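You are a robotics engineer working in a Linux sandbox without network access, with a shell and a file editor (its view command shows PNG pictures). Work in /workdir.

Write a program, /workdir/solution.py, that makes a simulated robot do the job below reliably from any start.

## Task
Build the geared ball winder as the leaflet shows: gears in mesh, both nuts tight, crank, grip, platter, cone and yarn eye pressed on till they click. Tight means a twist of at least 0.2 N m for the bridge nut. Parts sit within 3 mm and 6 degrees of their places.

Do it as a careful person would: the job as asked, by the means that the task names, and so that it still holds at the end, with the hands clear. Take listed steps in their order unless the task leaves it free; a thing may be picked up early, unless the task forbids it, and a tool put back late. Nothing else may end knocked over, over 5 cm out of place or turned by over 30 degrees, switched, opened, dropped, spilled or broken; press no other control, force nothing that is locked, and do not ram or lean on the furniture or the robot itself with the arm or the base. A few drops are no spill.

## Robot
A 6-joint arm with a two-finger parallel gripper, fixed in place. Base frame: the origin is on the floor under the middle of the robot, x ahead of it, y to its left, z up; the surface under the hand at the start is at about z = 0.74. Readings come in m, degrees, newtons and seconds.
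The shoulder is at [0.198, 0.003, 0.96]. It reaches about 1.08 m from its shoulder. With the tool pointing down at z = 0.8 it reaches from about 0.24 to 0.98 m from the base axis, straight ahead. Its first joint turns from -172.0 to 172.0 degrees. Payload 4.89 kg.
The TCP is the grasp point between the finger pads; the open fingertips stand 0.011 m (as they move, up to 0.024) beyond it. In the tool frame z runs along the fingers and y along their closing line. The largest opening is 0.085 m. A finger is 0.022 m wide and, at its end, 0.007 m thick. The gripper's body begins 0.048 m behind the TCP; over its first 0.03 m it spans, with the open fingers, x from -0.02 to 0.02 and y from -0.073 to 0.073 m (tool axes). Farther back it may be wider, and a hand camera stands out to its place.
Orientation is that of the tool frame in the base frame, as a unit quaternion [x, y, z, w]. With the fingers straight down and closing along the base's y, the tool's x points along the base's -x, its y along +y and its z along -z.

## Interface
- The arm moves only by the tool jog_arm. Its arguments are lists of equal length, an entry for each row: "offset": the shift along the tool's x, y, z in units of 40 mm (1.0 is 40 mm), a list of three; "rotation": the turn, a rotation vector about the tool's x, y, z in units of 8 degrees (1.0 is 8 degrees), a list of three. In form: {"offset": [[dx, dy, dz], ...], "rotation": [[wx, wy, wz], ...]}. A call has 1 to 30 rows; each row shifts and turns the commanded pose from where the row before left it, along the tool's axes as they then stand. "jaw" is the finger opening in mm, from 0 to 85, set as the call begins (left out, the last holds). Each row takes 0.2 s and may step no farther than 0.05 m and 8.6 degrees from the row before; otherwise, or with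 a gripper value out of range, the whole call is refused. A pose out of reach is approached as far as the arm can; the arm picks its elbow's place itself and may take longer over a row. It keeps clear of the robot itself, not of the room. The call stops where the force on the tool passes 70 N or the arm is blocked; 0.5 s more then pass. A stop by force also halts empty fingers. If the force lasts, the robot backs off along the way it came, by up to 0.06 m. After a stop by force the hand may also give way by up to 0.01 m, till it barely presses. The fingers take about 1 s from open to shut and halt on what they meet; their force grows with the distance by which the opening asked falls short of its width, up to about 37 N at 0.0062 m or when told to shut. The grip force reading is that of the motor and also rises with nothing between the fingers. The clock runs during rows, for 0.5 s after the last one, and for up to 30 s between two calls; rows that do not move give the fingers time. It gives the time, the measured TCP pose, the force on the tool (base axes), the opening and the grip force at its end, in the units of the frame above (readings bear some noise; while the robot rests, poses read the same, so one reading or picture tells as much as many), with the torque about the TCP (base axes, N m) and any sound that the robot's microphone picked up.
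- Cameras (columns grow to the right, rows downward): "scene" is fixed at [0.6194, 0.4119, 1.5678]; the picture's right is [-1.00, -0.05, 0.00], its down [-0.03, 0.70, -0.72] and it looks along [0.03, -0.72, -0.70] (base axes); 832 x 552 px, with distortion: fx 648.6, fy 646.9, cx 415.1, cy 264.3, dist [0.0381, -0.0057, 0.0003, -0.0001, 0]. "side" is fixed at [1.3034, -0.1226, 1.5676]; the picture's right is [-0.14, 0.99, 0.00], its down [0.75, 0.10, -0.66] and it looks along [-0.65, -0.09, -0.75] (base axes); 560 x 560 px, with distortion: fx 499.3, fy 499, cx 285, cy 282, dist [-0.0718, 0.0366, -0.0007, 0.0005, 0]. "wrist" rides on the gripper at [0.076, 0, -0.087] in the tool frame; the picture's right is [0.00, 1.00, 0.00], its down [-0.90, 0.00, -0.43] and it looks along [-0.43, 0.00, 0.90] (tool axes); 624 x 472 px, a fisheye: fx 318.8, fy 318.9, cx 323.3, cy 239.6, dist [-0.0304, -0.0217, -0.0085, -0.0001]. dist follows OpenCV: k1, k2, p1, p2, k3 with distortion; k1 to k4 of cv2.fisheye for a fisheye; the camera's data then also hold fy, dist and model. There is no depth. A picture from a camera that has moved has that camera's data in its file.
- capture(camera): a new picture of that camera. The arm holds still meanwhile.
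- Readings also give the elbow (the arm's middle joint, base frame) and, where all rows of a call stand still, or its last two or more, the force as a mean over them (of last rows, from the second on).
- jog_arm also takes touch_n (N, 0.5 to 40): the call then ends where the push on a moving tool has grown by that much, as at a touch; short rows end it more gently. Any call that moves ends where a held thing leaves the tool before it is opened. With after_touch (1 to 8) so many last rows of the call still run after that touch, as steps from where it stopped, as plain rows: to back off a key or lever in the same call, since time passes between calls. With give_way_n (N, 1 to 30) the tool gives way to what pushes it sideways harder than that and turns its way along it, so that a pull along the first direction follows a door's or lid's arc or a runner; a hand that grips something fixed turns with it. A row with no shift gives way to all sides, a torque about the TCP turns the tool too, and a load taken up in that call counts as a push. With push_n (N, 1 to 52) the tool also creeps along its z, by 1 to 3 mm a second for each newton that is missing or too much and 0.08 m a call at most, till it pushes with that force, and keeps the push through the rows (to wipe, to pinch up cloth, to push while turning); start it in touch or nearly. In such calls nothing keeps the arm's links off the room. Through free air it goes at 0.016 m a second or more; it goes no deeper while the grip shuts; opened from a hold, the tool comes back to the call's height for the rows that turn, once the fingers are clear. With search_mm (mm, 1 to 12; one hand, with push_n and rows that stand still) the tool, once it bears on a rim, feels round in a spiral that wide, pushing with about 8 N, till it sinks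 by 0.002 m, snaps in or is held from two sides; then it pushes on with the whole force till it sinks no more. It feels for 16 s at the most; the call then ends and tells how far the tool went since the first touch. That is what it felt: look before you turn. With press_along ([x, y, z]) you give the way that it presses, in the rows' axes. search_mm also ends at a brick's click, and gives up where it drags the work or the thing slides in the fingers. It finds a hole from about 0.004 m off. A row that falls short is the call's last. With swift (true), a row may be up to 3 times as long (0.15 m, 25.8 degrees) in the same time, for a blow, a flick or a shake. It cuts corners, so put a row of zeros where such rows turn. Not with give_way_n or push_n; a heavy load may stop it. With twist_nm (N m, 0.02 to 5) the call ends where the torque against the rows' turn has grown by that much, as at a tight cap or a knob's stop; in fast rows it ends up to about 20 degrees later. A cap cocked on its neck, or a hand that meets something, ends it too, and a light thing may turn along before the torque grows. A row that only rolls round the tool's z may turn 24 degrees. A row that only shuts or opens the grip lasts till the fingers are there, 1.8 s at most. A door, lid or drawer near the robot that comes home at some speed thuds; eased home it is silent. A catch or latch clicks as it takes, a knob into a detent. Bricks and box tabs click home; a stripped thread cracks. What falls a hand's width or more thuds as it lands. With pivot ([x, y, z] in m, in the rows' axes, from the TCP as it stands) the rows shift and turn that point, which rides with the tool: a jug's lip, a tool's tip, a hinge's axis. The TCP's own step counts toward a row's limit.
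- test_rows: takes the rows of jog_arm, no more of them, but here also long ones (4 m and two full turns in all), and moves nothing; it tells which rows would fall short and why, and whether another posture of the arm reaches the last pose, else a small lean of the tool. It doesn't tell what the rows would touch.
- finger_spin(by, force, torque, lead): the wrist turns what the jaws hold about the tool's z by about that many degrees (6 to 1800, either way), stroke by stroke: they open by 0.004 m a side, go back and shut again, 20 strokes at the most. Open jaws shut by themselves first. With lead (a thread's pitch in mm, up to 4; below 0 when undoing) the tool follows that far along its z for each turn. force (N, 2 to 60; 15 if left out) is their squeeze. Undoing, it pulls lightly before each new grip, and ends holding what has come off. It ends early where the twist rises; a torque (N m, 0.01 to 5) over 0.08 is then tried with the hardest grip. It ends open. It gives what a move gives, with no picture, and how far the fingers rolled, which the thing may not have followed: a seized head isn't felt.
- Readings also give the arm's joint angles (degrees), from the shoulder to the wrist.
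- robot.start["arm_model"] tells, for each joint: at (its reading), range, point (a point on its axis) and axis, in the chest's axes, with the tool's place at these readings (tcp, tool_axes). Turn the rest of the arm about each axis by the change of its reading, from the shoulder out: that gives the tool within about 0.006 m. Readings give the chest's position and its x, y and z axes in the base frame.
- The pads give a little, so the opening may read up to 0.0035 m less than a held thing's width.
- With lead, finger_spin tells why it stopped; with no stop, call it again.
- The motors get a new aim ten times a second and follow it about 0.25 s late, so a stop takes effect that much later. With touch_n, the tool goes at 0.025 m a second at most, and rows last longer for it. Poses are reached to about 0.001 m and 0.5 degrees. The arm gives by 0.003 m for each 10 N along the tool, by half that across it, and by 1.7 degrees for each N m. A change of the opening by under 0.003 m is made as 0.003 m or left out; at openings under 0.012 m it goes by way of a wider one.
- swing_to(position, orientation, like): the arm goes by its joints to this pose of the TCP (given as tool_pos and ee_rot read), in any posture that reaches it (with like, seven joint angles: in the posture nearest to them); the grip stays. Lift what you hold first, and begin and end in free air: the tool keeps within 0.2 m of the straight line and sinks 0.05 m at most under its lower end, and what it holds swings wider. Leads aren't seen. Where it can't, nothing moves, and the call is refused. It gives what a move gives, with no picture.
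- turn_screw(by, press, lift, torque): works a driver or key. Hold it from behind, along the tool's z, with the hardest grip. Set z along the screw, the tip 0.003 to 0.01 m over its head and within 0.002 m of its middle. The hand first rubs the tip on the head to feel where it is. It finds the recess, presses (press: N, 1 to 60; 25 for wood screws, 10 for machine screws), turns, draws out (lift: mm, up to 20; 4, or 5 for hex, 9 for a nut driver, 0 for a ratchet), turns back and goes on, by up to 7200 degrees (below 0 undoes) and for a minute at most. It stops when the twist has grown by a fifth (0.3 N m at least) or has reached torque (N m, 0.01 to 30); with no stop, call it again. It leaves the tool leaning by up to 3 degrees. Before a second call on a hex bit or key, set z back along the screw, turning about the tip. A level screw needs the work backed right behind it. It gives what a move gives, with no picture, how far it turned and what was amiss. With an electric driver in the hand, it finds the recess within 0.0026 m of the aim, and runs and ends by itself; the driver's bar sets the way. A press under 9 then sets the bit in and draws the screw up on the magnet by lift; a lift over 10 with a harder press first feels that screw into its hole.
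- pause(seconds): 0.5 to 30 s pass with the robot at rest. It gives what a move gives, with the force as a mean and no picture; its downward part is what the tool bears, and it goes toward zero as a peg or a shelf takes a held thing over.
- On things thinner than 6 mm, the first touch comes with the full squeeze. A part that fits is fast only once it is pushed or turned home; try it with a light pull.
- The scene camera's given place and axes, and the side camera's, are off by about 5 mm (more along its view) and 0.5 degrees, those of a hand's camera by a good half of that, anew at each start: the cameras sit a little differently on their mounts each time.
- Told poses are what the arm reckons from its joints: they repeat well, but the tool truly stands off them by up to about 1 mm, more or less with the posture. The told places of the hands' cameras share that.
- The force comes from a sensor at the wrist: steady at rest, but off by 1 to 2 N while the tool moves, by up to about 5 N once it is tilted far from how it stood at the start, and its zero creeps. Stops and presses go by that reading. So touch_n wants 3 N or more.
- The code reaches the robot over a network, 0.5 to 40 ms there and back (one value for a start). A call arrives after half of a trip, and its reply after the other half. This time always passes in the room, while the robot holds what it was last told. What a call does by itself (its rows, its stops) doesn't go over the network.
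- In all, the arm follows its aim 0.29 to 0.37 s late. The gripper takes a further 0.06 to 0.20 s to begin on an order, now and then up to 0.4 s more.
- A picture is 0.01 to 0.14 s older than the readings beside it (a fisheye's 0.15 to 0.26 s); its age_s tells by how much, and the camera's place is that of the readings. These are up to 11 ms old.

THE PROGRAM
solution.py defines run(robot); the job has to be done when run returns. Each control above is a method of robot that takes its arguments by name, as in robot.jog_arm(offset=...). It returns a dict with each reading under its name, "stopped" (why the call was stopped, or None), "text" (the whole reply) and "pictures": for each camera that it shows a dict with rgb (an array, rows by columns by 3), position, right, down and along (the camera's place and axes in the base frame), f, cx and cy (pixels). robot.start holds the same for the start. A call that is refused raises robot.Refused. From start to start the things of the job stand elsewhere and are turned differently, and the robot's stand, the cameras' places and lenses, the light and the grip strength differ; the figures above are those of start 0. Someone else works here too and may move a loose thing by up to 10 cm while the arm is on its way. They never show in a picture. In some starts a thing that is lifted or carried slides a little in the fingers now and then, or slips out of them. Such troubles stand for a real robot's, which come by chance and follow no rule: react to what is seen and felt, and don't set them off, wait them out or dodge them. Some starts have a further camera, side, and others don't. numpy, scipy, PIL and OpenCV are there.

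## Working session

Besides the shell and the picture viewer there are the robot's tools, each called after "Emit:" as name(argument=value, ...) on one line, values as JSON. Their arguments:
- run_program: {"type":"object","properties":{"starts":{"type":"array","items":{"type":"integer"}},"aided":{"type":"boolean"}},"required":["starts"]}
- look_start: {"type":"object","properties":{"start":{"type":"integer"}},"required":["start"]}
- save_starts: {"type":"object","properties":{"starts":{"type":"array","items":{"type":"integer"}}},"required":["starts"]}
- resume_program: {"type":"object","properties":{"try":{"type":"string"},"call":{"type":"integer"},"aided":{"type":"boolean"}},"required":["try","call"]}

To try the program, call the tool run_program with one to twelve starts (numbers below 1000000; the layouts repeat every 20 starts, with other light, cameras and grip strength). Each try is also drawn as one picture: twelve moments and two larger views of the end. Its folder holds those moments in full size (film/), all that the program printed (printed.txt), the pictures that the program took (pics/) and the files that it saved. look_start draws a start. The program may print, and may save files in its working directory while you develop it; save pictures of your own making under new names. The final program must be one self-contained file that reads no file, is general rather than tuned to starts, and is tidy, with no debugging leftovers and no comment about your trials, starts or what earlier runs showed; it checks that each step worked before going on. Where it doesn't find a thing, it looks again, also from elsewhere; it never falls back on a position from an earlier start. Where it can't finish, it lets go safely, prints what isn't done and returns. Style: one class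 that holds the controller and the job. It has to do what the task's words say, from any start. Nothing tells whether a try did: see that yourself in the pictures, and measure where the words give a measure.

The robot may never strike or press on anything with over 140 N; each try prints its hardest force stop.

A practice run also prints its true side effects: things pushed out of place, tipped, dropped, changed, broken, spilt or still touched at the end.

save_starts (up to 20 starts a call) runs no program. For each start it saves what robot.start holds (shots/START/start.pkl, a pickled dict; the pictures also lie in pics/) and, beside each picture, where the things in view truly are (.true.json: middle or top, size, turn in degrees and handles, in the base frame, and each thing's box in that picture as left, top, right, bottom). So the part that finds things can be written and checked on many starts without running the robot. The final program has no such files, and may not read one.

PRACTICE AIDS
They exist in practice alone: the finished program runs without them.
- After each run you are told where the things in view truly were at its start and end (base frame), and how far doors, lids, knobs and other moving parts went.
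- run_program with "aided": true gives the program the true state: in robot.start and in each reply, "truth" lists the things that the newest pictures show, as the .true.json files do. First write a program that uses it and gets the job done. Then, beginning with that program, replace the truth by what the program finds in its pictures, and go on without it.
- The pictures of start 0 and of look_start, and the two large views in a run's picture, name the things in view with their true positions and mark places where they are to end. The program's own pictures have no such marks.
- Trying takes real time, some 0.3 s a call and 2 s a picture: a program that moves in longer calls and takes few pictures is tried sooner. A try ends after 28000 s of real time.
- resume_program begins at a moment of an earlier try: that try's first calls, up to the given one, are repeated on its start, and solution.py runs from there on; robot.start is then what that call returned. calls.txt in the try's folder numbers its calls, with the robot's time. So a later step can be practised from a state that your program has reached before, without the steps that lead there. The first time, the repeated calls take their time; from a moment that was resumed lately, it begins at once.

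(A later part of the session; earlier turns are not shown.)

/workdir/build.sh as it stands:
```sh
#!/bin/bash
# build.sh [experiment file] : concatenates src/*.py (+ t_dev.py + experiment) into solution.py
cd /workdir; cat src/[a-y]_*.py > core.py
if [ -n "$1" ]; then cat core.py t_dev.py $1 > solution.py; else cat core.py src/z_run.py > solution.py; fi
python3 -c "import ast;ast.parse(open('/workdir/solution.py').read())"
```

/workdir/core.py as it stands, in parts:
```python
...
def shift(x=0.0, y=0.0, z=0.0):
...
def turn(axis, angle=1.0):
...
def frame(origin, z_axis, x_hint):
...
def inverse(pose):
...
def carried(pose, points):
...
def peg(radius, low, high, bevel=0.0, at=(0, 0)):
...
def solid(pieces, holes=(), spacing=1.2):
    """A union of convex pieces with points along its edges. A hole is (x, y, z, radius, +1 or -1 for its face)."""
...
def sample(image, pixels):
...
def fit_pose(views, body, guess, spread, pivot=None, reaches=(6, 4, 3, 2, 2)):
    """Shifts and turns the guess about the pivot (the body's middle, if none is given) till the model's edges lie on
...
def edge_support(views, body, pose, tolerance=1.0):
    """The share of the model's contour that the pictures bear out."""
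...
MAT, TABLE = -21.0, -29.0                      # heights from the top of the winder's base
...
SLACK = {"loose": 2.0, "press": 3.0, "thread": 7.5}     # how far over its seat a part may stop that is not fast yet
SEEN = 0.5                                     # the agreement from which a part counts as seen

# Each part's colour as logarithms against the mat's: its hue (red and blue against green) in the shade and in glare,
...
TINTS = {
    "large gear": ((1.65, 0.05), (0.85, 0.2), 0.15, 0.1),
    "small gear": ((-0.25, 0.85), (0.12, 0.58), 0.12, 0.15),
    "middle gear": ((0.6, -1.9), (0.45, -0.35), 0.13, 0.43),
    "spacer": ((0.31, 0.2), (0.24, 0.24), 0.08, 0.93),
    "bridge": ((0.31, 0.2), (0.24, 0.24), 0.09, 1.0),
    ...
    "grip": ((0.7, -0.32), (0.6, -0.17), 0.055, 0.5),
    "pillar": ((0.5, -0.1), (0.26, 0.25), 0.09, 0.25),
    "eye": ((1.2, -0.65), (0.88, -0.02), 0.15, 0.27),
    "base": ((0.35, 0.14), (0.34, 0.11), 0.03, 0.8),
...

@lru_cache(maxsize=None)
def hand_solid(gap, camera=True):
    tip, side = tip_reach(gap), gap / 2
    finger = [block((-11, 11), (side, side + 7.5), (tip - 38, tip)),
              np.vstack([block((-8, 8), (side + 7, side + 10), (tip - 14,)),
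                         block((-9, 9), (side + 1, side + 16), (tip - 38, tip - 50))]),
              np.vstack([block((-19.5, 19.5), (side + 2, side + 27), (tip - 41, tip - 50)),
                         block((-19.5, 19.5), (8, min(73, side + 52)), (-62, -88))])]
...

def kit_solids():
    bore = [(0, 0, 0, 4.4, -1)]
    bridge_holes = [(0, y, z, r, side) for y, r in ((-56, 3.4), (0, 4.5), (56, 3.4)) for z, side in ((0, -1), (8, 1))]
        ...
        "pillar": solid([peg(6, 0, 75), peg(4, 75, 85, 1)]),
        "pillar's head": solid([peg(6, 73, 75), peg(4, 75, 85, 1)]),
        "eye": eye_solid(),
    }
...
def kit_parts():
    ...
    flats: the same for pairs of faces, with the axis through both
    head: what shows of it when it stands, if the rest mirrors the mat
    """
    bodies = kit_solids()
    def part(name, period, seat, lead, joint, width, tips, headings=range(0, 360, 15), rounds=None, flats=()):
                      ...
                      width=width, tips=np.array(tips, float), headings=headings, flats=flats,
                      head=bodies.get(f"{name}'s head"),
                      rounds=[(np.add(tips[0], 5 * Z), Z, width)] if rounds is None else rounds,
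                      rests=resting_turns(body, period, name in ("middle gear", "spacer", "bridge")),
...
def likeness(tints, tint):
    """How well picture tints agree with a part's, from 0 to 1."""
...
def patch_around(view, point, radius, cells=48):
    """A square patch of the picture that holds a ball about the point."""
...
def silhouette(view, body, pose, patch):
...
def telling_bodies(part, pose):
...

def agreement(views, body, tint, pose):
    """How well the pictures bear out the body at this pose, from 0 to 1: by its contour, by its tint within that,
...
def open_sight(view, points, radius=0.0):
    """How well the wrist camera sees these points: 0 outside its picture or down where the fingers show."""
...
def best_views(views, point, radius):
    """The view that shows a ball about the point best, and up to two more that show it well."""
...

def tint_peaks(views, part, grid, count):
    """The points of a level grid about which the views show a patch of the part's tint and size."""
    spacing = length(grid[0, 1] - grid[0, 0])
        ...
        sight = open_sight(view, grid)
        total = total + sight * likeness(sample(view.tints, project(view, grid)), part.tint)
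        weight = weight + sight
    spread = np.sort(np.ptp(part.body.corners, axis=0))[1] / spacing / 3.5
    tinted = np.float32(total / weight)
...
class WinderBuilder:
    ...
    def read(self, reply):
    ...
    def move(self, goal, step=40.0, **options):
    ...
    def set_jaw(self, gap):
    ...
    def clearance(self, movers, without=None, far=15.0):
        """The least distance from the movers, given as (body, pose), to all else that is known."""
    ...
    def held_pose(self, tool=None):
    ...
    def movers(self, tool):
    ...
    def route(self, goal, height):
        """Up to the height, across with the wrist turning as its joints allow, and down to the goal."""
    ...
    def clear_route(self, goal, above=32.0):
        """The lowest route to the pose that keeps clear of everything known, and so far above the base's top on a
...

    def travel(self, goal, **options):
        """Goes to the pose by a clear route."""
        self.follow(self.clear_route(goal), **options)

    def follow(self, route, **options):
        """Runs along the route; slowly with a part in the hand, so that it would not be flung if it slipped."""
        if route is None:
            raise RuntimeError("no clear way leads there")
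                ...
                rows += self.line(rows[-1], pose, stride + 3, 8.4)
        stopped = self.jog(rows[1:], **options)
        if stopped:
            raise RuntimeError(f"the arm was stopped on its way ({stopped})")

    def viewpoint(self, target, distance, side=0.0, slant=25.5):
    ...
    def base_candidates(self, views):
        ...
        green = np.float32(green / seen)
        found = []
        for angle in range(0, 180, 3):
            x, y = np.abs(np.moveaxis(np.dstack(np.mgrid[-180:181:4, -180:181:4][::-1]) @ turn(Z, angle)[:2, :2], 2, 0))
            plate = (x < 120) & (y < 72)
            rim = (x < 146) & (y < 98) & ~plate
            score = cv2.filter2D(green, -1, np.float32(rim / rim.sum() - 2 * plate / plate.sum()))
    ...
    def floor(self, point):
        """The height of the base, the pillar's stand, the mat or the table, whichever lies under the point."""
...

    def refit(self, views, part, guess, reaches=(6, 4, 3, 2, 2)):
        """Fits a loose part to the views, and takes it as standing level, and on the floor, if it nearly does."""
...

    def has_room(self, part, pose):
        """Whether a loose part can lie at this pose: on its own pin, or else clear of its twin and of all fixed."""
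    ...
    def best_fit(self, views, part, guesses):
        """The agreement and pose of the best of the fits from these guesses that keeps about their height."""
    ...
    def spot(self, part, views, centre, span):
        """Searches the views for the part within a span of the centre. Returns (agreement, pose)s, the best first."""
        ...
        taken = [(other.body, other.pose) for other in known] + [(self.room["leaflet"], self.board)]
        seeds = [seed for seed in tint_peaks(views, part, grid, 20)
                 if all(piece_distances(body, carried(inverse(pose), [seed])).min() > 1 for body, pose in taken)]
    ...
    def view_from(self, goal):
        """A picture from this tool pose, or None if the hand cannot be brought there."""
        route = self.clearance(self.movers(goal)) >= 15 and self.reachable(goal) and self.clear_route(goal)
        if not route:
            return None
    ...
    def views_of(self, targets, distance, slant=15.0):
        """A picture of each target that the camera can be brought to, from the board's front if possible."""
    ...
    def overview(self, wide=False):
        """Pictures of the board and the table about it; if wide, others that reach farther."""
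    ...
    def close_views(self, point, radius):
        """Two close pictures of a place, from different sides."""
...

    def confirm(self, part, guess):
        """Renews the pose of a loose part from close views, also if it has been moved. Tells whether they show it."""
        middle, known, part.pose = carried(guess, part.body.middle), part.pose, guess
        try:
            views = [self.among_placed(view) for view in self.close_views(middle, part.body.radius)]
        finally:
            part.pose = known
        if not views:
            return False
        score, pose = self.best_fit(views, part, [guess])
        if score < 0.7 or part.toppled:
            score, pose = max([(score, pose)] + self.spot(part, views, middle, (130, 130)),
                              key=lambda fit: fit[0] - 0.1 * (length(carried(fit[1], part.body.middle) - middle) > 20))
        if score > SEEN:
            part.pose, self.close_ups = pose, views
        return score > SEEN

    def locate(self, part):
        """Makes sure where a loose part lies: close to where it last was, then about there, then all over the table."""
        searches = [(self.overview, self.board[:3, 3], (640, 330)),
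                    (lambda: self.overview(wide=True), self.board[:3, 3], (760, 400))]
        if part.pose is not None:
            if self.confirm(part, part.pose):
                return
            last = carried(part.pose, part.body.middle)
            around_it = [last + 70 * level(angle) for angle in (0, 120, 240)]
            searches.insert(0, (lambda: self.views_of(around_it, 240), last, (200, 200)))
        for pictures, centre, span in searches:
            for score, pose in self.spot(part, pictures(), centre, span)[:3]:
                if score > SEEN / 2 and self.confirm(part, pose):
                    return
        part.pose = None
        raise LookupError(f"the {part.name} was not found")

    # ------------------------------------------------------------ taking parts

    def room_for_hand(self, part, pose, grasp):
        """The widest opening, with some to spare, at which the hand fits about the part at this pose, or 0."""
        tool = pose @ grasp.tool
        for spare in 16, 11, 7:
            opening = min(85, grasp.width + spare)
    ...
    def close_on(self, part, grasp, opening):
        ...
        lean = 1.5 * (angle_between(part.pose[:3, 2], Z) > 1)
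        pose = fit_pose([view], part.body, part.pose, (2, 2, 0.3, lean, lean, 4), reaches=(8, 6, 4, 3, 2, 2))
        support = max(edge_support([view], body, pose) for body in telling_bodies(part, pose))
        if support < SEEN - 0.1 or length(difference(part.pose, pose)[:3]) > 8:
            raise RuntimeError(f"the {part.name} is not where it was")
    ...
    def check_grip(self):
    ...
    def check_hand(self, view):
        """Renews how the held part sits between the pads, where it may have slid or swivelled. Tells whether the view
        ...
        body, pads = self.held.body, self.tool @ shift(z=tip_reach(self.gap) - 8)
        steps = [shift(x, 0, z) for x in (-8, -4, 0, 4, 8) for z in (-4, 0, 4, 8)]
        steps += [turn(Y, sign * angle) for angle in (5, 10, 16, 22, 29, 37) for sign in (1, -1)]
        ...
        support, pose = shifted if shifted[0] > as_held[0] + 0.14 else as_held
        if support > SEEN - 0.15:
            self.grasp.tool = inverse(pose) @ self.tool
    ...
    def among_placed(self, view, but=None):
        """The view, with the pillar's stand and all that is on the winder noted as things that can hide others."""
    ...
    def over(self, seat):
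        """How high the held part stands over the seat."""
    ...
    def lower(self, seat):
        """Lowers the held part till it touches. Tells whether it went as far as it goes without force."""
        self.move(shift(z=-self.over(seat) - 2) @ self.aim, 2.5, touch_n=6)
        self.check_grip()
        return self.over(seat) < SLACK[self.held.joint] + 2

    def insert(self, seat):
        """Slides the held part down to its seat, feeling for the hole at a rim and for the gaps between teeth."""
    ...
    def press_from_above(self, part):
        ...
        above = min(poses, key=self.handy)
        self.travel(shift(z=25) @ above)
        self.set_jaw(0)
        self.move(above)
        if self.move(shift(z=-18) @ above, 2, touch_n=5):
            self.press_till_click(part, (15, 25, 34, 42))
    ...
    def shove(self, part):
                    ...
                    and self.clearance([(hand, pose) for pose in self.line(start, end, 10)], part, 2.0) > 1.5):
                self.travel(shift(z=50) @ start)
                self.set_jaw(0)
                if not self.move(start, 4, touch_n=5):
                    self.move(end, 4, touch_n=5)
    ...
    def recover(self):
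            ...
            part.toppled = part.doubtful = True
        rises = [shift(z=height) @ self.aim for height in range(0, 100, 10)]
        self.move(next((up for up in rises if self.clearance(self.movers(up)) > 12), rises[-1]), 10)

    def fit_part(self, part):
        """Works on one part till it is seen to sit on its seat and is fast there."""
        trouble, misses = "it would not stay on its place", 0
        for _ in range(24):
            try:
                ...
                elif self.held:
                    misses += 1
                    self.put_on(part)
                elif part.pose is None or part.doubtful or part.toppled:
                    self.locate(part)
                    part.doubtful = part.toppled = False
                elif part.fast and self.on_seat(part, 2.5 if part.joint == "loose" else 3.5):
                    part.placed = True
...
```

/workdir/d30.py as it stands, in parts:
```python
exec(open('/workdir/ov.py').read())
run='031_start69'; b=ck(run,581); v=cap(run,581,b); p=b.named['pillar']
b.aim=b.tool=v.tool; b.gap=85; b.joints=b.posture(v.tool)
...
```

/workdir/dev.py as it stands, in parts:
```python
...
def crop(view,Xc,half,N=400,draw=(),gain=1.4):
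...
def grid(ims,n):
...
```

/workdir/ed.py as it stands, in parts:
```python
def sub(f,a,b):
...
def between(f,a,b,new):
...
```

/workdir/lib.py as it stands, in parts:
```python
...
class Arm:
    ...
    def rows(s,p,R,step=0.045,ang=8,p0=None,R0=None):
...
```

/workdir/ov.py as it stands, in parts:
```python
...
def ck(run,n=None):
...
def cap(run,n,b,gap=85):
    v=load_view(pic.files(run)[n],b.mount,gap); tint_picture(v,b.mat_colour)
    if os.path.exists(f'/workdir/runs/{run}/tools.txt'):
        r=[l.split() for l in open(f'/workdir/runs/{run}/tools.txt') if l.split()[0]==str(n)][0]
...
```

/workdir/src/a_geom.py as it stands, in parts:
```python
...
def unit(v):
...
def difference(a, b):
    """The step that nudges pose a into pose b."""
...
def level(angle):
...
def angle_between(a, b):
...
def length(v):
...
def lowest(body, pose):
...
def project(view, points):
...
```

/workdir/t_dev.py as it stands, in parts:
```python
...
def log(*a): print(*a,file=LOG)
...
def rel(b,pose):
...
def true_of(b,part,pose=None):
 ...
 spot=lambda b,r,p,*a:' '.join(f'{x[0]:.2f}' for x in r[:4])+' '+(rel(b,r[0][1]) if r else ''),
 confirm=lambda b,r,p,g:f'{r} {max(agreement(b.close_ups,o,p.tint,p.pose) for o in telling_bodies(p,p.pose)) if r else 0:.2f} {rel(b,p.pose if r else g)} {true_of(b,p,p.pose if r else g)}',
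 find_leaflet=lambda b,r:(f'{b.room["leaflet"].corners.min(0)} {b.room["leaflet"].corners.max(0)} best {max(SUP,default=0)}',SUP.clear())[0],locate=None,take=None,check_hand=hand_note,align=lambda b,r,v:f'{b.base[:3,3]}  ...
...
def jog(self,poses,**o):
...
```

```bash
cd /workdir && cat > d31.py <<'E'
exec(open('/workdir/ov.py').read())
run='031_start69'; b=ck(run,581); p=b.named['pillar']
caps=[int(l.split()[0]) for l in open(f'runs/{run}/tools.txt')]
c=np.array([406,-395,754.]); print(carried(inverse(b.base),c))
vs=[(n,b.among_placed(cap(run,n,b))) for n in caps if 538<n<700]
vs=[(n,v) for n,v in vs if open_sight(v,c)>0.2]; print([n for n,v in vs])
best=max(((edge_support([v for n,v in vs[:3]],p.body,f),f) for a in range(0,360,15) for f in [fit_pose([v for n,v in vs[:3]],p.body,shift(*c)@turn(Z,a)@turn(Y,90)@shift(z=-42),(4,4,1,2,2,8),reaches=(12,8,6,4,3,2))]),key=first_of)
print(best[0],carried(inverse(b.base),carried(best[1],p.body.middle)),best[1][:3,2])
ims=[]
for n,v in vs[:8]:
    t=Record(**{**vars(v),'rgb':np.dstack([likeness(v.tints,p.tint)*255]*3)})
    ims+=[crop(v,c,60,300,o) for o in ([],[(p.body,best[1])])]+[crop(t,c,60,300,[])]
    patch=patch_around(v,c,50,100); m=silhouette(v,p.body,best[1],patch)>0; T=sample(v.tints,patch.pixels)[m]
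    print(n,round(agreement([v],p.body,p.tint,best[1]),2),round(edge_support([v],p.body,best[1]),2),np.percentile(T,[10,30,50,70,90],axis=0).T.round(2).tolist())
cv2.imwrite('v/a.png',grid(ims+[ims[0]*0]*(-len(ims)%6),6))
E
OMP_NUM_THREADS=1 python3 d31.py
```

```text
[ 147.51 -138.97  -14.6 ]
[539, 543, 547, 551, 555, 559, 571, 577, 581, 669, 697]
0.49780677133337714 [ 147.09 -139.97  -16.48] [ 0.14 -0.99  0.05]
539 0.3 0.51 [[0.13, 0.24, 0.26, 0.3, 0.33], [0.07, 0.2, 0.23, 0.27, 0.3], [-0.45, 0.48, 0.77, 0.92, 1.21]]
543 0.46 0.5 [[0.11, 0.25, 0.28, 0.31, 0.33], [0.01, 0.17, 0.19, 0.21, 0.24], [-0.51, 0.3, 0.59, 0.73, 0.89]]
547 0.37 0.49 [[0.17, 0.25, 0.28, 0.3, 0.32], [0.09, 0.18, 0.2, 0.23, 0.27], [-0.18, 0.43, 0.72, 0.84, 1.17]]
551 0.4 0.51 [[0.15, 0.24, 0.27, 0.3, 0.31], [0.05, 0.19, 0.21, 0.22, 0.25], [-0.42, 0.32, 0.67, 0.85, 1.05]]
555 0.49 0.49 [[0.17, 0.25, 0.28, 0.31, 0.32], [0.09, 0.17, 0.18, 0.21, 0.23], [-0.21, 0.32, 0.53, 0.63, 0.7]]
559 0.35 0.46 [[0.18, 0.24, 0.27, 0.29, 0.32], [0.12, 0.19, 0.22, 0.25, 0.27], [-0.1, 0.49, 0.76, 0.9, 1.19]]
571 0.18 0.31 [[0.13, 0.24, 0.25, 0.29, 0.32], [0.1, 0.19, 0.24, 0.27, 0.3], [-0.26, 0.66, 0.81, 1.02, 1.29]]
577 0.38 0.5 [[0.12, 0.25, 0.28, 0.31, 0.32], [0.02, 0.18, 0.2, 0.23, 0.26], [-0.55, 0.33, 0.73, 0.87, 1.09]]
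```

View /workdir/v/a.png

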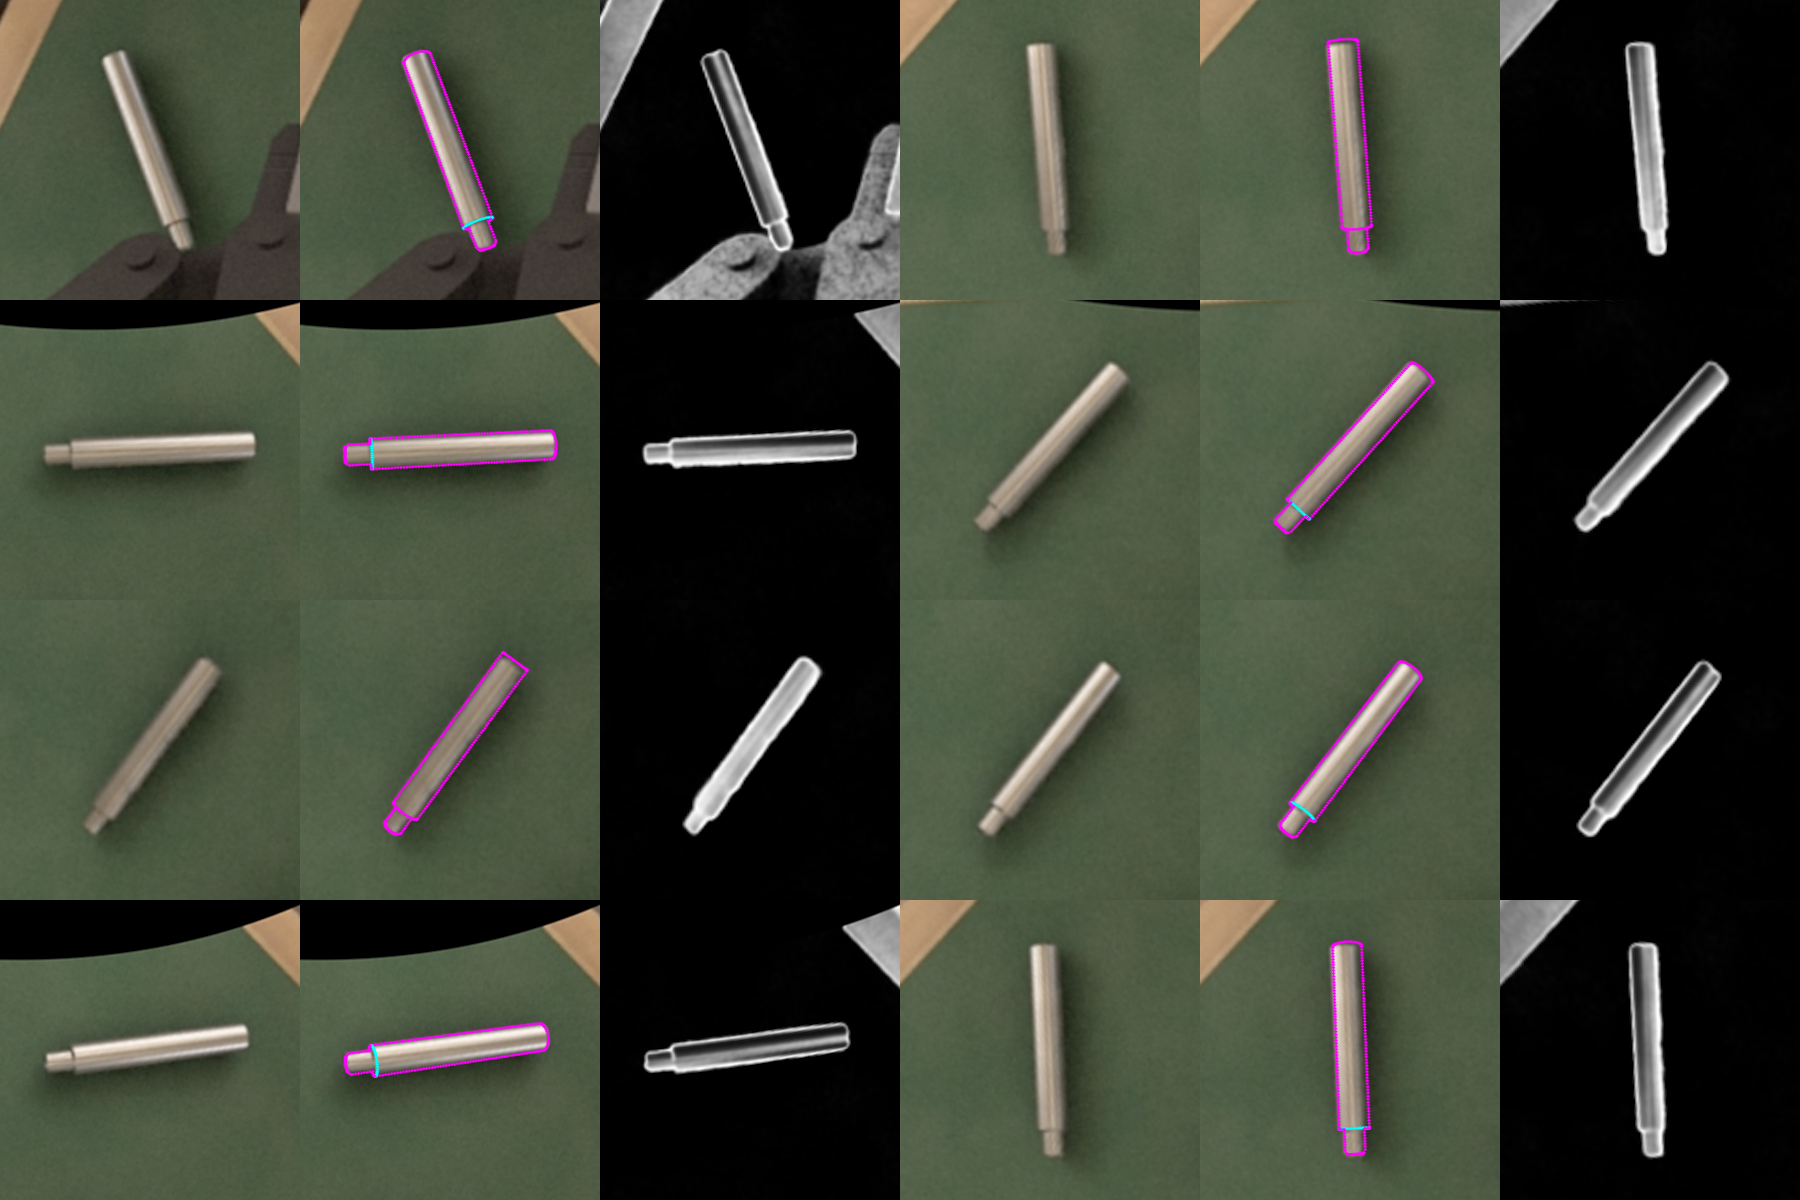

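```bash
cd /workdir && cp -r src src_bak5 && grep -h "^< confirm" runs/03[01]*/log.txt | awk '$4=="True"{print int($5*20)/20}' | sort | uniq -c; grep -n "telling_bodies\|\.head\b\|jaw\b\|jaw=" src/*.py t_dev.py x*.py d2[01].py | cut -c1-170; cat x8.py; cat ed.py
```

```text
      1 0.45
      5 0.5
      5 0.55
      4 0.6
     22 0.65
     26 0.7
     27 0.75
     23 0.8
     39 0.85
     50 0.9
     32 0.95
src/c_see.py:156:def telling_bodies(part, pose):
src/c_see.py:157:    return [part.body, part.head] if part.head and pose[2, 2] > 0.99 else [part.body]
src/d_arm.py:81:    def set_jaw(self, gap):
src/d_arm.py:82:        self.wait(3 + int(abs(gap - self.gap) / 15), jaw=float(np.clip(gap, 0, 85)))
src/d_arm.py:288:        self.set_jaw(20)
src/d_arm.py:292:        self.move(above, jaw=85)
src/e_find.py:44:                score = max(agreement(views, body, part.tint, pose) for body in telling_bodies(part, pose))
src/e_find.py:99:        heads = tint_peaks(views, part, grid + part.head.middle - 12 * Z, 5) if part.head else []
src/e_find.py:115:        self.follow(route, jaw=85)
src/f_grasp.py:55:        self.travel(part.pose @ grasp.tool @ back, jaw=opening)
src/f_grasp.py:59:        support = max(edge_support([view], body, pose) for body in telling_bodies(part, pose))
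src/f_grasp.py:68:        self.wait(7, jaw=0)
src/f_grasp.py:70:            self.set_jaw(opening)
src/f_grasp.py:124:        self.set_jaw(self.room_for_hand(part, part.pose, self.grasp) or self.grasp.width + 7)
src/g_place.py:122:        self.set_jaw(0)
src/g_place.py:127:        self.set_jaw(part.width + 16)
src/h_turn.py:131:                self.set_jaw(0)
src/i_job.py:116:                self.move(shift(z=max(0, self.board[2, 3] + 200 - self.aim[2, 3])) @ self.aim, jaw=85)
t_dev.py:50: confirm=lambda b,r,p,g:f'{r} {max(agreement(b.close_ups,o,p.tint,p.pose) for o in telling_bodies(p,p.pose)) if r else 0:.2f} {rel(b,p.pose if r else g)} {tru
x8.py:17:                self.jog(rows[max(i-1,0):i+1],jaw=min(85,self.gap+9)); self.wait(3); self.set_jaw(0)
import random
_travel=WinderBuilder.travel; DROP=Record(rng=None,done=set(),p=0.75,only=None)
def travel(self,goal,**o):
    import sys
    p=self.held
    if p is not None and sys._getframe(1).f_code.co_name=='hover' and id(p) not in DROP.done and length((goal-self.aim)[:2,3])>40:
        DROP.done.add(id(p))
        if DROP.rng.random()<DROP.p and (not DROP.only or p.name in DROP.only):
            d=DROP.rng.uniform(15,150); jog0=self.jog
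            def jog(rows,**k):
                del self.jog
                far=[length((r-goal)[:2,3]) for r in rows]; up=max(r[2,3] for r in rows)
                i=next(i for i,(f,r) in enumerate(zip(far,rows)) if f<d+25 and (r[2,3]>up-1 or f<1))
                a=rows[i-1] if i else self.aim
                if i>1: self.jog(rows[:i-1])
                log(f'!! DROP {p.name} at',carried(inverse(self.base),self.held_pose(rows[i])[:3,3]).round())
                self.jog(rows[max(i-1,0):i+1],jaw=min(85,self.gap+9)); self.wait(3); self.set_jaw(0)
                return 'left (forced)'
            self.jog=jog
    return _travel(self,goal,**o)
WinderBuilder.travel=travel
def run(robot):
    b,resumed=builder(robot)
    cfg=open('/workdir/drop.txt').read().split('\n'); DROP.p=float(cfg[0].split()[0]); DROP.only=cfg[1].split(',') if cfg[1] else None
    try:
        if not resumed:
            b.calibrate(); b.survey(); save(b,'survey')
        for k,p in enumerate(b.parts):
            DROP.rng=random.Random(int(cfg[0].split()[1])*100003+int(b.board[0,3]/3)*1009+int(b.board[1,3]/3)*31+k)
            if not p.placed: b.fit_part(p)
        for n in 'cone','eye': b.true_up(b.named[n])
        print('built')
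    except Exception: log(traceback.format_exc()); print(traceback.format_exc()[-100:])
    b.withdraw()
def sub(f,a,b):
    s=open(f).read(); assert s.count(a)==1,(f,a,s.count(a)); open(f,'w').write(s.replace(a,b))
def between(f,a,b,new):
    s=open(f).read(); i=s.index(a); j=s.index(b,i) if b else len(s); open(f,'w').write(s[:i]+new+s[j:])
```

```bash
cd /workdir && cat > d32.py <<'E'
exec(open('/workdir/ov.py').read())
run='031_start69'; b=ck(run,581); p=b.named['pillar']
c=np.array([406,-395,754.])
vs=[b.among_placed(cap(run,n,b)) for n in (543,547,551,555,559,577,581)]
g=frame(c,(0.14,-0.99,0),Z)@shift(z=-42.5)
for r,h in (6,4),(5.6,3.7),(5.3,3.5),(5,3.3),(4.6,3.1):
    body=solid([peg(r,0,75),peg(h,75,85,0.7)])
    f=fit_pose(vs,body,g,(4,4,3,3,3,8),reaches=(12,8,6,4,3,2,2))
    print(r,carried(inverse(b.base),carried(f,body.middle)).round(1),f[:3,2].round(3),[round(edge_support([v],body,f),2) for v in vs],round(agreement(vs,body,((0.28,0.19),(0.27,0.23),0.07,0.65),f),2))
E
OMP_NUM_THREADS=1 python3 d32.py
```

```text
6 [ 147.6 -140.4  -17.8] [ 0.16 -0.98  0.07] [0.49, 0.52, 0.55, 0.47, 0.49, 0.53, 0.39] 0.49
5.6 [ 147.4 -140.3  -16.3] [ 0.15 -0.99  0.06] [0.55, 0.6, 0.63, 0.63, 0.62, 0.54, 0.56] 0.59
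5.3 [ 147.2 -140.1  -15.2] [ 0.15 -0.99  0.05] [0.63, 0.66, 0.71, 0.74, 0.73, 0.59, 0.69] 0.68
5 [ 146.9 -140.   -13.8] [ 0.14 -0.99  0.02] [0.71, 0.67, 0.78, 0.82, 0.8, 0.7, 0.76] 0.75
4.6 [ 146.7 -139.9  -12.7] [ 0.13 -0.99  0.  ] [0.81, 0.72, 0.79, 0.8, 0.82, 0.81, 0.79] 0.79
```

```bash
cd /workdir && cat > e1.py <<'E'
exec(open('/workdir/ed.py').read())
K,C,A,F,G,P,T,J=[f'/workdir/src/{n}.py' for n in 'b_kit c_see d_arm e_find f_grasp g_place h_turn i_job'.split()]
sub(K,'''    "pillar": ((0.5, -0.1), (0.26, 0.25), 0.09, 0.25),
''','''    "pillar": ((0.28, 0.19), (0.27, 0.23), 0.07, 0.65),
    "standing pillar": ((0.5, -0.1), (0.26, 0.25), 0.09, 0.25),
''')
sub(K,'''        "pillar's head": solid([peg(6, 73, 75), peg(4, 75, 85, 1)]),
''','')
sub(K,'''def kit_solids():''','''@lru_cache(maxsize=None)
def pillar_look(lying):
    """What shows of the steel pillar, whose sides mirror the mat: a slimmer bar if it lies, else only its head."""
    return solid([peg(5, 0, 75), peg(3.3, 75, 85, 0.7)] if lying else [peg(6, 73, 75), peg(4, 75, 85, 1)])


def kit_solids():''')
sub(C,'''    head: what shows of it when it stands, if the rest mirrors the mat
''','')
sub(C,'''                      head=bodies.get(f"{name}'s head"),
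''','')
between(C,'def telling_bodies','def agreement','')
sub(C,'''def tint_peaks(views, part, grid, count):
    """The points of a level grid about which the views show a patch of the part's tint and size."""''','''def tint_peaks(views, body, tint, grid, count):
    """The points of a level grid about which the views show a patch of this tint and of the body's size."""''')
sub(C,'project(view, grid)), part.tint)','project(view, grid)), tint)')
sub(C,'np.sort(np.ptp(part.body.corners, axis=0))[1] / spacing','np.sort(np.ptp(body.corners, axis=0))[1] / spacing')
between(F,'    def refit(self','    def has_room','''    def looks(self, part, pose):
        """The (body, tint)s by which the part shows at this pose; first the one that tells its pose best."""
        if part.name != "pillar":
            return [(part.body, part.tint)]
        if pose[2, 2] < 0.9:
            return [(pillar_look(True), part.tint)]
        on_mat = self.floor(pose[:3, 3]) == self.board[2, 3] + MAT
        return [(body, TINTS["standing pillar"]) for body in [part.body] + [pillar_look(False)] * int(on_mat)]

    def refit(self, views, part, guess, reaches=(6, 4, 3, 2, 2)):
        """Fits a loose part to the views, and takes it as standing level, and on the floor, if it nearly does."""
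        body = self.looks(part, guess)[0][0]
        pose = fit_pose(views, body, guess, (4, 4, 3, 5, 5, 8), reaches=reaches)
        standing = angle_between(pose[:3, 2], Z) < 4
        if standing:
            upright = frame(pose[:3, 3], Z, pose[:3, 0])
            upright[:3, 3] += carried(pose, body.middle) - carried(upright, body.middle)
            pose = fit_pose(views, body, upright, (2, 2, 1, 0, 0, 4), reaches=(3, 2))
        lift = lowest(part.body, pose) - self.floor(carried(pose, body.middle))
        if abs(lift) < (4 if standing else 1.5):
            pose = fit_pose(views, body, shift(z=-lift) @ pose, (2, 2, 0, 0, 0, 2), reaches=(3, 2))
        return pose

''')
sub(F,'score = max(agreement(views, body, part.tint, pose) for body in telling_bodies(part, pose))','score = max(agreement(views, *look, pose) for look in self.looks(part, pose))')
sub(F,'tint_peaks(views, part, grid, 20)','tint_peaks(views, part.body, part.tint, grid, 20)')
sub(F,'''        heads = tint_peaks(views, part, grid + part.head.middle - 12 * Z, 5) if part.head else []
''','''        heads = part.name == "pillar" and tint_peaks(views, pillar_look(False), TINTS["standing pillar"], grid + 67 * Z, 5)
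''')
sub(F,'''        heads = part.name == "pillar" and tint_peaks(views, pillar_look(False), TINTS["standing pillar"], grid + 67 * Z, 5)
        found = [self.best_fit(best_views(views, top, 20), part, [shift(*top[:2], self.floor(top))]) for top in heads]
''','''        found = []
        if part.name == "pillar":
            for top in tint_peaks(views, pillar_look(False), TINTS["standing pillar"], grid + 67 * Z, 5):
                found.append(self.best_fit(best_views(views, top, 20), part, [shift(*top[:2], self.floor(top))]))
''')
sub(F,'''        """A picture from this tool pose, or None if the hand cannot be brought there."""
''','''        """A picture from this tool pose, or None if the hand cannot be brought there."""
        self.ready_jaw(85)
''')
sub(F,'self.follow(route, jaw=85)','self.follow(route)')
between(F,'    def confirm(self',None,'''    def confirm(self, part, guess):
        """Seeks a loose part at and about this pose in close views. Returns its agreement, its pose and the views."""
        middle, known, part.pose = carried(guess, part.body.middle), part.pose, guess
        try:
            views = [self.among_placed(view) for view in self.close_views(middle, part.body.radius)]
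        finally:
            part.pose = known
        if not views:
            return 0.0, guess, views
        score, pose = self.best_fit(views, part, [guess])
        if score < 0.7 or part.toppled:
            score, pose = max([(score, pose)] + self.spot(part, views, middle, (130, 130)),
                              key=lambda fit: fit[0] - 0.1 * (length(carried(fit[1], part.body.middle) - middle) > 20))
        return score, pose, views

    def guesses_at(self, part):
        """Where a loose part may lie: where it last was, what looks like it about there, then all over the table."""
        searches = [(self.overview, self.board[:3, 3], (640, 330)),
                    (lambda: self.overview(wide=True), self.board[:3, 3], (760, 400))]
        if part.pose is not None:
            yield part.pose
            last = carried(part.pose, part.body.middle)
            around_it = [last + 70 * level(angle) for angle in (0, 120, 240)]
            searches.insert(0, (lambda: self.views_of(around_it, 240), last, (200, 200)))
        for pictures, centre, span in searches:
            yield from (pose for score, pose in self.spot(part, pictures(), centre, span)[:3] if score > SEEN / 2)

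    def locate(self, part, enough):
        """Notes where a loose part lies: the first place with enough agreement, or else the best of all."""
        best = 0.0, None, []
        for guess in self.guesses_at(part):
            best = max(best, self.confirm(part, guess), key=first_of)
            if best[0] > enough:
                break
        if best[0] < SEEN:
            part.pose = None
            raise LookupError(f"the {part.name} was not found")
        _, part.pose, self.close_ups = best
        part.doubtful = part.toppled = False
''')
sub(G,'''        self.travel(part.pose @ grasp.tool @ back, jaw=opening)
''','''        self.ready_jaw(opening)
        self.travel(part.pose @ grasp.tool @ back)
''')
sub(G,'''        pose = fit_pose([view], part.body, part.pose, (2, 2, 0.3, lean, lean, 4), reaches=(8, 6, 4, 3, 2, 2))
        support = max(edge_support([view], body, pose) for body in telling_bodies(part, pose))
''','''        bodies = [body for body, _ in self.looks(part, part.pose)]
        pose = fit_pose([view], bodies[0], part.pose, (2, 2, 0.3, lean, lean, 4), reaches=(8, 6, 4, 3, 2, 2))
        support = max(edge_support([view], body, pose) for body in bodies)
''')
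between(G,'        steps = [shift(x, 0, z)','        if support > SEEN - 0.15:','''        down = unit(-self.tool[2, :3] * (1, 0, 1))
        steps = [shift(x, 0, z) for x in (-8, -4, 0, 4, 8) for z in (-4, 0, 4)]
        steps += [shift(*slide * down) for slide in range(2, 31, 2)]
        steps += [turn(Y, sign * angle) for angle in (5, 10, 16, 22, 29, 37) for sign in (1, -1)]

        def fitted(guess):
            fit = fit_pose([view], body, guess, (1, 0.3, 0.3, 0.5, 1, 2), pads)
            rise = (carried(fit, body.centre) - carried(self.held_pose(), body.centre))[2]
            unlikely = 0.005 * length(difference(self.held_pose(), fit)[3:]) * (rise > -1)
            return edge_support([view], body, fit) - unlikely, fit

        as_held = shifted = fitted(self.held_pose())
        for _ in range(3):
            before, shifted = shifted, max((fitted(pads @ step @ inverse(pads) @ shifted[1]) for step in steps),
                                           key=first_of)
            if shifted[0] < before[0] + 0.05:
                break
        support, pose = shifted if shifted[0] > as_held[0] + 0.14 else as_held
''')
sub(A,'''    def travel(self, goal, **options):
        """Goes to the pose by a clear route."""
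        self.follow(self.clear_route(goal), **options)

    def follow(self, route, **options):
        """Runs along the route; slowly with a part in the hand, so that it would not be flung if it slipped."""
''','''    def rise_clear(self, movers_at, room):
        """Goes straight up till the movers, given for each pose of the tool, have this much room about them."""
        rises = [shift(z=height) @ self.aim for height in range(0, 130, 10)]
        goal = next((up for up in rises if self.clearance(movers_at(up)) > room), rises[-1])
        if goal is not rises[0]:
            self.move(goal, 10)

    def ready_jaw(self, gap):
        """Sets the empty fingers to this opening, at a height where they meet nothing on their way to it."""
        if abs(gap - self.gap) > 1.5:
            hands = [hand_solid(round(between)) for between in np.linspace(self.gap, gap, 6)]
            self.rise_clear(lambda tool: [(hand, tool) for hand in hands], 6)
            self.set_jaw(gap)

    def travel(self, goal):
        """Goes to the pose by a clear route."""
        self.follow(self.clear_route(goal))

    def follow(self, route):
        """Runs along the route; slowly with a part in the hand, so that it would not be flung if it slipped. Backs
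        off at the end if the part has come to bear on something."""
''')
sub(A,'''        stopped = self.jog(rows[1:], **options)
        if stopped:
            raise RuntimeError(f"the arm was stopped on its way ({stopped})")
''','''        stopped = self.jog(rows[1:])
        if stopped:
            raise RuntimeError(f"the arm was stopped on its way ({stopped})")
        if self.held and self.force[2] > 7:
            self.move(shift(z=8 + self.force[2] / 2) @ self.aim, 10)
''')
sub(A,'''        self.set_jaw(20)
        self.travel(above)''','''        self.ready_jaw(20)
        self.travel(above)''')
sub(P,'''        self.move(shift(z=-self.over(seat) - 2) @ self.aim, 2.5, touch_n=6)
        self.check_grip()
''','''        touched = self.move(shift(z=-self.over(seat) - 5) @ self.aim, 2.5, touch_n=6)
        self.check_grip()
        if not touched and self.force[2] < 2.5:
            raise RuntimeError(f"the {self.held.name} met nothing at its place")
''')
sub(P,'''        self.travel(shift(z=25) @ above)
        self.set_jaw(0)
        self.move(above)
''','''        self.ready_jaw(0)
        self.travel(above)
''')
sub(P,'self.set_jaw(part.width + 16)','self.ready_jaw(part.width + 16)')
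sub(T,'''                self.travel(shift(z=50) @ start)
                self.set_jaw(0)
''','''                self.ready_jaw(0)
                self.travel(shift(z=50) @ start)
''')
sub(J,'''        rises = [shift(z=height) @ self.aim for height in range(0, 100, 10)]
        self.move(next((up for up in rises if self.clearance(self.movers(up)) > 12), rises[-1]), 10)
''','''        self.rise_clear(self.movers, 12)
''')
sub(J,'''        trouble, misses = "it would not stay on its place", 0
''','''        trouble, misses, searches = "it would not stay on its place", 0, 0
''')
sub(J,'''                    misses += 1
''','''                    misses, searches = misses + 1, 0
''')
sub(J,'''                    self.locate(part)
                    part.doubtful = part.toppled = False
''','''                    searches += 1
                    self.locate(part, SEEN if searches % 3 else SURE)
''')
sub(J,'''                self.move(shift(z=max(0, self.board[2, 3] + 200 - self.aim[2, 3])) @ self.aim, jaw=85)
''','''                self.move(shift(z=max(0, self.board[2, 3] + 200 - self.aim[2, 3])) @ self.aim)
                self.set_jaw(85)
''')
sub(K,'''SEEN = 0.5                                     # the agreement from which a part counts as seen
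''','''SEEN, SURE = 0.5, 0.68                         # the agreements from which a part counts as seen, and as beyond doubt
''')
sub('/workdir/t_dev.py',""" confirm=lambda b,r,p,g:f'{r} {max(agreement(b.close_ups,o,p.tint,p.pose) for o in telling_bodies(p,p.pose)) if r else 0:.2f} {rel(b,p.pose if r else g)} {true_of(b,p,p.pose if r else g)}',""",""" confirm=lambda b,r,p,g:f'{r[0]>SEEN} {r[0]:.2f} {rel(b,r[1])} {true_of(b,p,r[1])}',""")
E
python3 e1.py && ./build.sh x4.py && awk 'length>120{print FILENAME": "FNR}' src/*.py; grep -n "def unit" -A4 src/a_geom.py; cat x4.py; cat dev.py | head -30; cat d20.py
```

```text
src/d_arm.py: 247
src/e_find.py: 146
src/h_turn.py: 93
22:def unit(v):
23-    v = np.asarray(v, float)
24-    return v / (np.linalg.norm(v, axis=-1, keepdims=True) + 1e-12)
25-
26-
def run(robot):
    b,resumed=builder(robot)
    try:
        if not resumed:
            b.calibrate(); b.survey(); save(b,'survey')
        for p in b.parts:
            if not p.placed: b.fit_part(p)
        for n in 'cone','eye': b.true_up(b.named[n])
        print('built')
    except Exception: log(traceback.format_exc()); print(traceback.format_exc()[-100:])
    b.withdraw()
import sys,pickle,json,time
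sys.path.insert(0,'/workdir')
exec(open('/workdir/core.py').read())
from scipy.spatial import cKDTree
np.set_printoptions(precision=2,suppress=True,linewidth=170)
def crop(view,Xc,half,N=400,draw=(),gain=1.4):
    Xc=np.asarray(Xc,float); F=frame(view.pose[:3,3],Xc-view.pose[:3,3],view.pose[:3,0]); D=length(Xc-view.pose[:3,3])
    g=np.linspace(-half,half,N); gx,gy=np.meshgrid(g,g)
    m=project(view,carried(F,np.dstack([gx,gy,gx*0+D]))).astype(np.float32)
    im=cv2.remap(view.rgb[:,:,::-1].copy(),m,None,cv2.INTER_CUBIC)
    im=(255*(im.clip(0,255)/255.)**(1/gain)).astype(np.uint8)
    for body,pose in draw:
        pts,_,con=visible_edges(body,carried(inverse(pose),view.pose[:3,3]),1500)
        q=carried(inverse(F)@pose,pts); q=(q[:,:2]/q[:,2:]*D+half)/(2*half)*(N-1)
        for (x,y),c in zip(q,con): cv2.circle(im,(int(x*16),int(y*16)),14,(255,0,255) if c else (255,255,0),-1,cv2.LINE_AA,4)
    return im
def grid(ims,n):
    ims=list(ims)
    while len(ims)%n: ims.append(ims[0]*0)
    return np.vstack([np.hstack(ims[i:i+n]) for i in range(0,len(ims),n)])
def shape_fit(make,par,free,views,pose,spread,cam=False,its=(5,4,3,2,2,2)):
    """dev: fits pose, shape numbers and (cam) the camera's mount"""
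    par=dict(par); mount=np.eye(4); raw=[v.pose.copy() for v in views]
    for reach in its:
        body=make(**par); moved=[]
        for k in free:
            b=make(**{**par,k:par[k]+0.1}); moved.append((b,cKDTree(np.c_[b.points,3*abs(b.tangents)])))
        own=cKDTree(body.points); rows=[]
        for v,r in zip(views,raw):
            v.pose=r@mount; m=match_edges(v,body,pose,reach,900)
"""replays the first confirm after each drop: d20.py run [part]"""
exec(open('/workdir/ov.py').read())
def ringlk(V,p,q):
    o=[]
    for v in V:
        patch=patch_around(v,carried(q,p.body.middle),p.body.radius+3); m=silhouette(v,p.body,q,patch); k=np.ones((5,5),np.uint8); r=cv2.dilate(m,k,iterations=2)-cv2.dilate(m,k)
        o.append(likeness(sample(v.tints,patch.pixels),p.tint)[r>0].mean())
    return np.mean(o)
ims=[]
for run in [a for a in sys.argv[1:] if a[0]=='0']:
    L=open(f'runs/{run}/log.txt').read(); only=[a for a in sys.argv[1:] if a[0]!='0']
    for m in re.finditer(r'!! DROP (.*) at \[(.*)\]',L):
        if only and m.group(1).split()[0] not in only: continue
        cs=[int(x) for x in re.findall(r'#(\d+) capture',L[m.start():])][:2]; b=ck(run,cs[0]); p=next(q for q in b.parts if q.name==m.group(1) and not q.placed); p.toppled=True
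        V=[b.among_placed(cap(run,n,b)) for n in cs]; c=carried(b.base,[float(x) for x in m.group(2).split()]); t=time.time()
        r=b.spot(p,V,c,(130,130))
        print(run,p.name,f'{time.time()-t:.0f}s',[(round(s,2),carried(inverse(b.base)@q,p.body.middle).round().tolist(),round(angle_between(q[:3,2],Z)),round(float(ringlk(V,p,q)),2)) for s,q in r[:2]])
        ims+=[crop(v,carried(r[0][1],p.body.middle) if r and r[0][0]>.4 else c,p.body.radius+45,300,[(p.body,r[0][1])] if r else []) for v in V]
cv2.imwrite('v/a.png',grid(ims+[ims[0]*0]*(-len(ims)%4),4))
```

```bash
cd /workdir && cat > e2.py <<'E'
exec(open('/workdir/ed.py').read())
K,C,A,F,G,P,T,J=[f'/workdir/src/{n}.py' for n in 'b_kit c_see d_arm e_find f_grasp g_place h_turn i_job'.split()]
between(G,'        def fitted(guess):','        as_held = shifted','''        lever = np.cross(carried(inverse(pads) @ self.held_pose(), body.centre), down)[1]

        def fitted(guess):
            fit = fit_pose([view], body, guess, (1, 0.3, 0.3, 0.5, 1, 2), pads)
            swivel = difference(pads, fit @ inverse(self.held_pose()) @ pads)[4]
            against_weight = abs(swivel) * (lever * np.sign(swivel) < 3)
            return edge_support([view], body, fit) - 0.005 * against_weight, fit

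''')
sub(G,'''(1, -1)]

        lever''','''(1, -1)]
        lever''')
E
python3 e2.py && ./build.sh x4.py && python3 hs.py 030 | head -20; cat hs.py | head -20
```

```text
030_start27 nut [-1.6 -0.2 -0.3] 0.6 0.58 0.46
030_start32 spacer [-0.1  0.1  0.1] 0.0 0.66 0.52
030_start32 cone [-0.3  0.4  0.2] 3.4 0.83 0.71
030_start33 spacer [-0.2  0.3  0.2] 0.0 0.69 0.54
030_start38 cone [-0.7 -0.2  0.2] 1.1 0.85 0.18
030_start38 cone [-0.2  0.2  0. ] 0.6 0.81 0.28
030_start39 bridge [-0.4  0.   2.7] 4.0 0.96 0.92
030_start39 grip [-0.1 -0.1 -0. ] 0.0 0.43 0.45
030_start43 cone [ 0.  -0.1  0.2] 0.6 0.48 0.49
030_start43 grip [-2.2 -0.4 -0.1] 0.6 0.78 0.53
030_start45 cone [-3.7 -0.5  1.2] 4.1 0.88 0.69
030_start45 cone [-2.   0.4  0.6] 1.3 0.69 0.89
large gear 25 [0.76 0.76 0.77 0.78 0.78] 0.8
small gear 25 [0.65 0.68 0.7  0.7  0.71] 0.74
middle gear 24 [0.77 0.77 0.77 0.78 0.79] 0.81
spacer 48 [0.52 0.54 0.58 0.58 0.6 ] 0.7
bridge 28 [0.61 0.82 0.85 0.86 0.86] 0.92
nut 54 [0.46 0.58 0.61 0.62 0.62] 0.72
platter 24 [0.72 0.76 0.76 0.77 0.77] 0.81
crank 30 [0.54 0.59 0.6  0.62 0.64] 0.68
import re,sys,glob,collections,numpy as np
S=collections.defaultdict(list)
for f in sorted(sum((glob.glob(f'/workdir/runs/{a}*/log.txt') for a in sys.argv[1:]),[])):
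    for seg in open(f).read().split('> fit_part ')[1:]:
        name=seg.split('\n')[0]
        for t in seg.split('> take')[1:]:
            H=re.findall(r'< check_hand \d+s in_hand \[(.*?)\] axis\[(.*?)\] x(\S+) sup ([\d.]+)',t)
            V=[(np.array(h[0].split(),float),np.array(h[1].split(),float),float(h[3])) for h in H]
            S[name]+=[v[2] for v in V]
            for a,b in zip(V,V[1:]):
                d=np.linalg.norm(a[0]-b[0]); r=np.degrees(np.linalg.norm(a[1]-b[1]))
                if d>1.5 or r>2.5 or b[2]<0.55 or b[2]<a[2]-0.25: print(f.split('/')[3],name,(b[0]-a[0]).round(1),round(r,1),a[2],b[2])
for k,v in S.items(): print(k,len(v),np.sort(v)[:5],np.median(v))
```

```bash
cd /workdir && cat > d27.py <<'E'
"""replays check_hand on logged in-hand views, from the in-hand pose logged before (same take); args: runs and part names"""
exec(open('/workdir/ov.py').read())
ims=[]; N=0; T=0; only=[a for a in sys.argv[2:] if a[0]!='0']
def pose_of(m,p):
    ax=np.array(m.group(2).split(),float); h=level(float(m.group(3)))
    if abs(ax[2])<0.3 and p.period: return None
    x=h-Z*(h@ax)/ax[2] if abs(ax[2])>0.3 else np.cross(ax,(0.3,0.5,0.8))
    return frame(np.array(m.group(1).split(),float),ax,x)
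for run in [a for a in sys.argv[2:] if a[0]=='0']:
    L=open(f'runs/{run}/log.txt').read(); prev=None
    for m in re.finditer(r'< check_hand \d+s in_hand \[(.*?)\] axis\[(.*?)\] x(\S+) sup ([\d.]+)',L):
        n=int(re.findall(r'#(\d+) capture',L[:m.start()])[-1]); name=re.findall(r'> fit_part (.*)',L[:m.start()])[-1]
        m0=prev if prev and '> take' not in L[prev.end():m.start()] else m; prev=m
        if only and name.split()[0] not in only: continue
        b=ck(run,n); v=cap(run,n,b); p=b.named[name]; b.tool=v.tool; b.gap=float([l.split()[1] for l in open(f'runs/{run}/tools.txt') if l.split()[0]==str(n)][0])
        q0,q=pose_of(m0,p),pose_of(m,p)
        if q is None or q0 is None: continue
        b.held=p; b.grasp=Record(tool=inverse(q0),width=b.gap)
        t=time.time(); ok=b.check_hand(v); T+=time.time()-t; N+=1; v.covers=v.covers[:1]; s=edge_support([v],p.body,b.held_pose()); q2=inverse(b.grasp.tool)
        d=carried(q2,p.body.middle)-carried(q,p.body.middle); r=angle_between(q[:3,2],q2[:3,2])
        if length(d)>0.9 or r>2 or not ok:
            print(run,n,name,ok,m.group(4),round(s,2),d.round(1),round(r,1),flush=True); ims+=[crop(v,carried(b.held_pose(),p.body.middle),p.body.radius+10,240,o) for o in ([],[(p.body,b.tool@q)],[(p.body,b.held_pose())])]
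print(N,T/N)
cv2.imwrite(f'v/{sys.argv[1]}.png',grid(ims,6))
E
(OMP_NUM_THREADS=1 python3 d27.py a 031_start69 030_start38 030_start39 030_start43 > o1.txt 2>&1 &) ; OMP_NUM_THREADS=1 timeout 570 python3 d27.py b 030_start45 030_start27 030_start32 > o2.txt 2>&1; cat o1.txt o2.txt
```

```text
031_start69 399 cone True 0.73 0.69 [-0.5  0.   1.3] 0.1
031_start69 500 pillar True 0.47 0.76 [-0.9 -0.2 19.9] 0.8
031_start69 505 pillar True 0.61 0.74 [ 2.7  0.5 14.2] 1.0
031_start69 509 pillar True 0.77 0.58 [21.1 -1.  -7.6] 38.5
031_start69 515 pillar True 0.72 0.65 [5.5 0.8 9.9] 3.2
030_start38 382 cone True 0.18 0.75 [-12.2   0.2   5.2] 29.9
030_start38 419 cone True 0.28 0.83 [ 4.6  1.  11.2] 2.4
030_start45 385 cone True 0.69 0.89 [-1.3 -0.   0.9] 1.2
030_start45 452 grip True 0.63 0.8 [-1.7 -0.3  1.6] 5.8
030_start27 243 nut True 0.46 0.77 [ 2.7  0.4 -4.2] 0.7
030_start32 370 cone True 0.71 0.84 [-0.6 -0.2  1.6] 1.1
113 1.528886957506163
```

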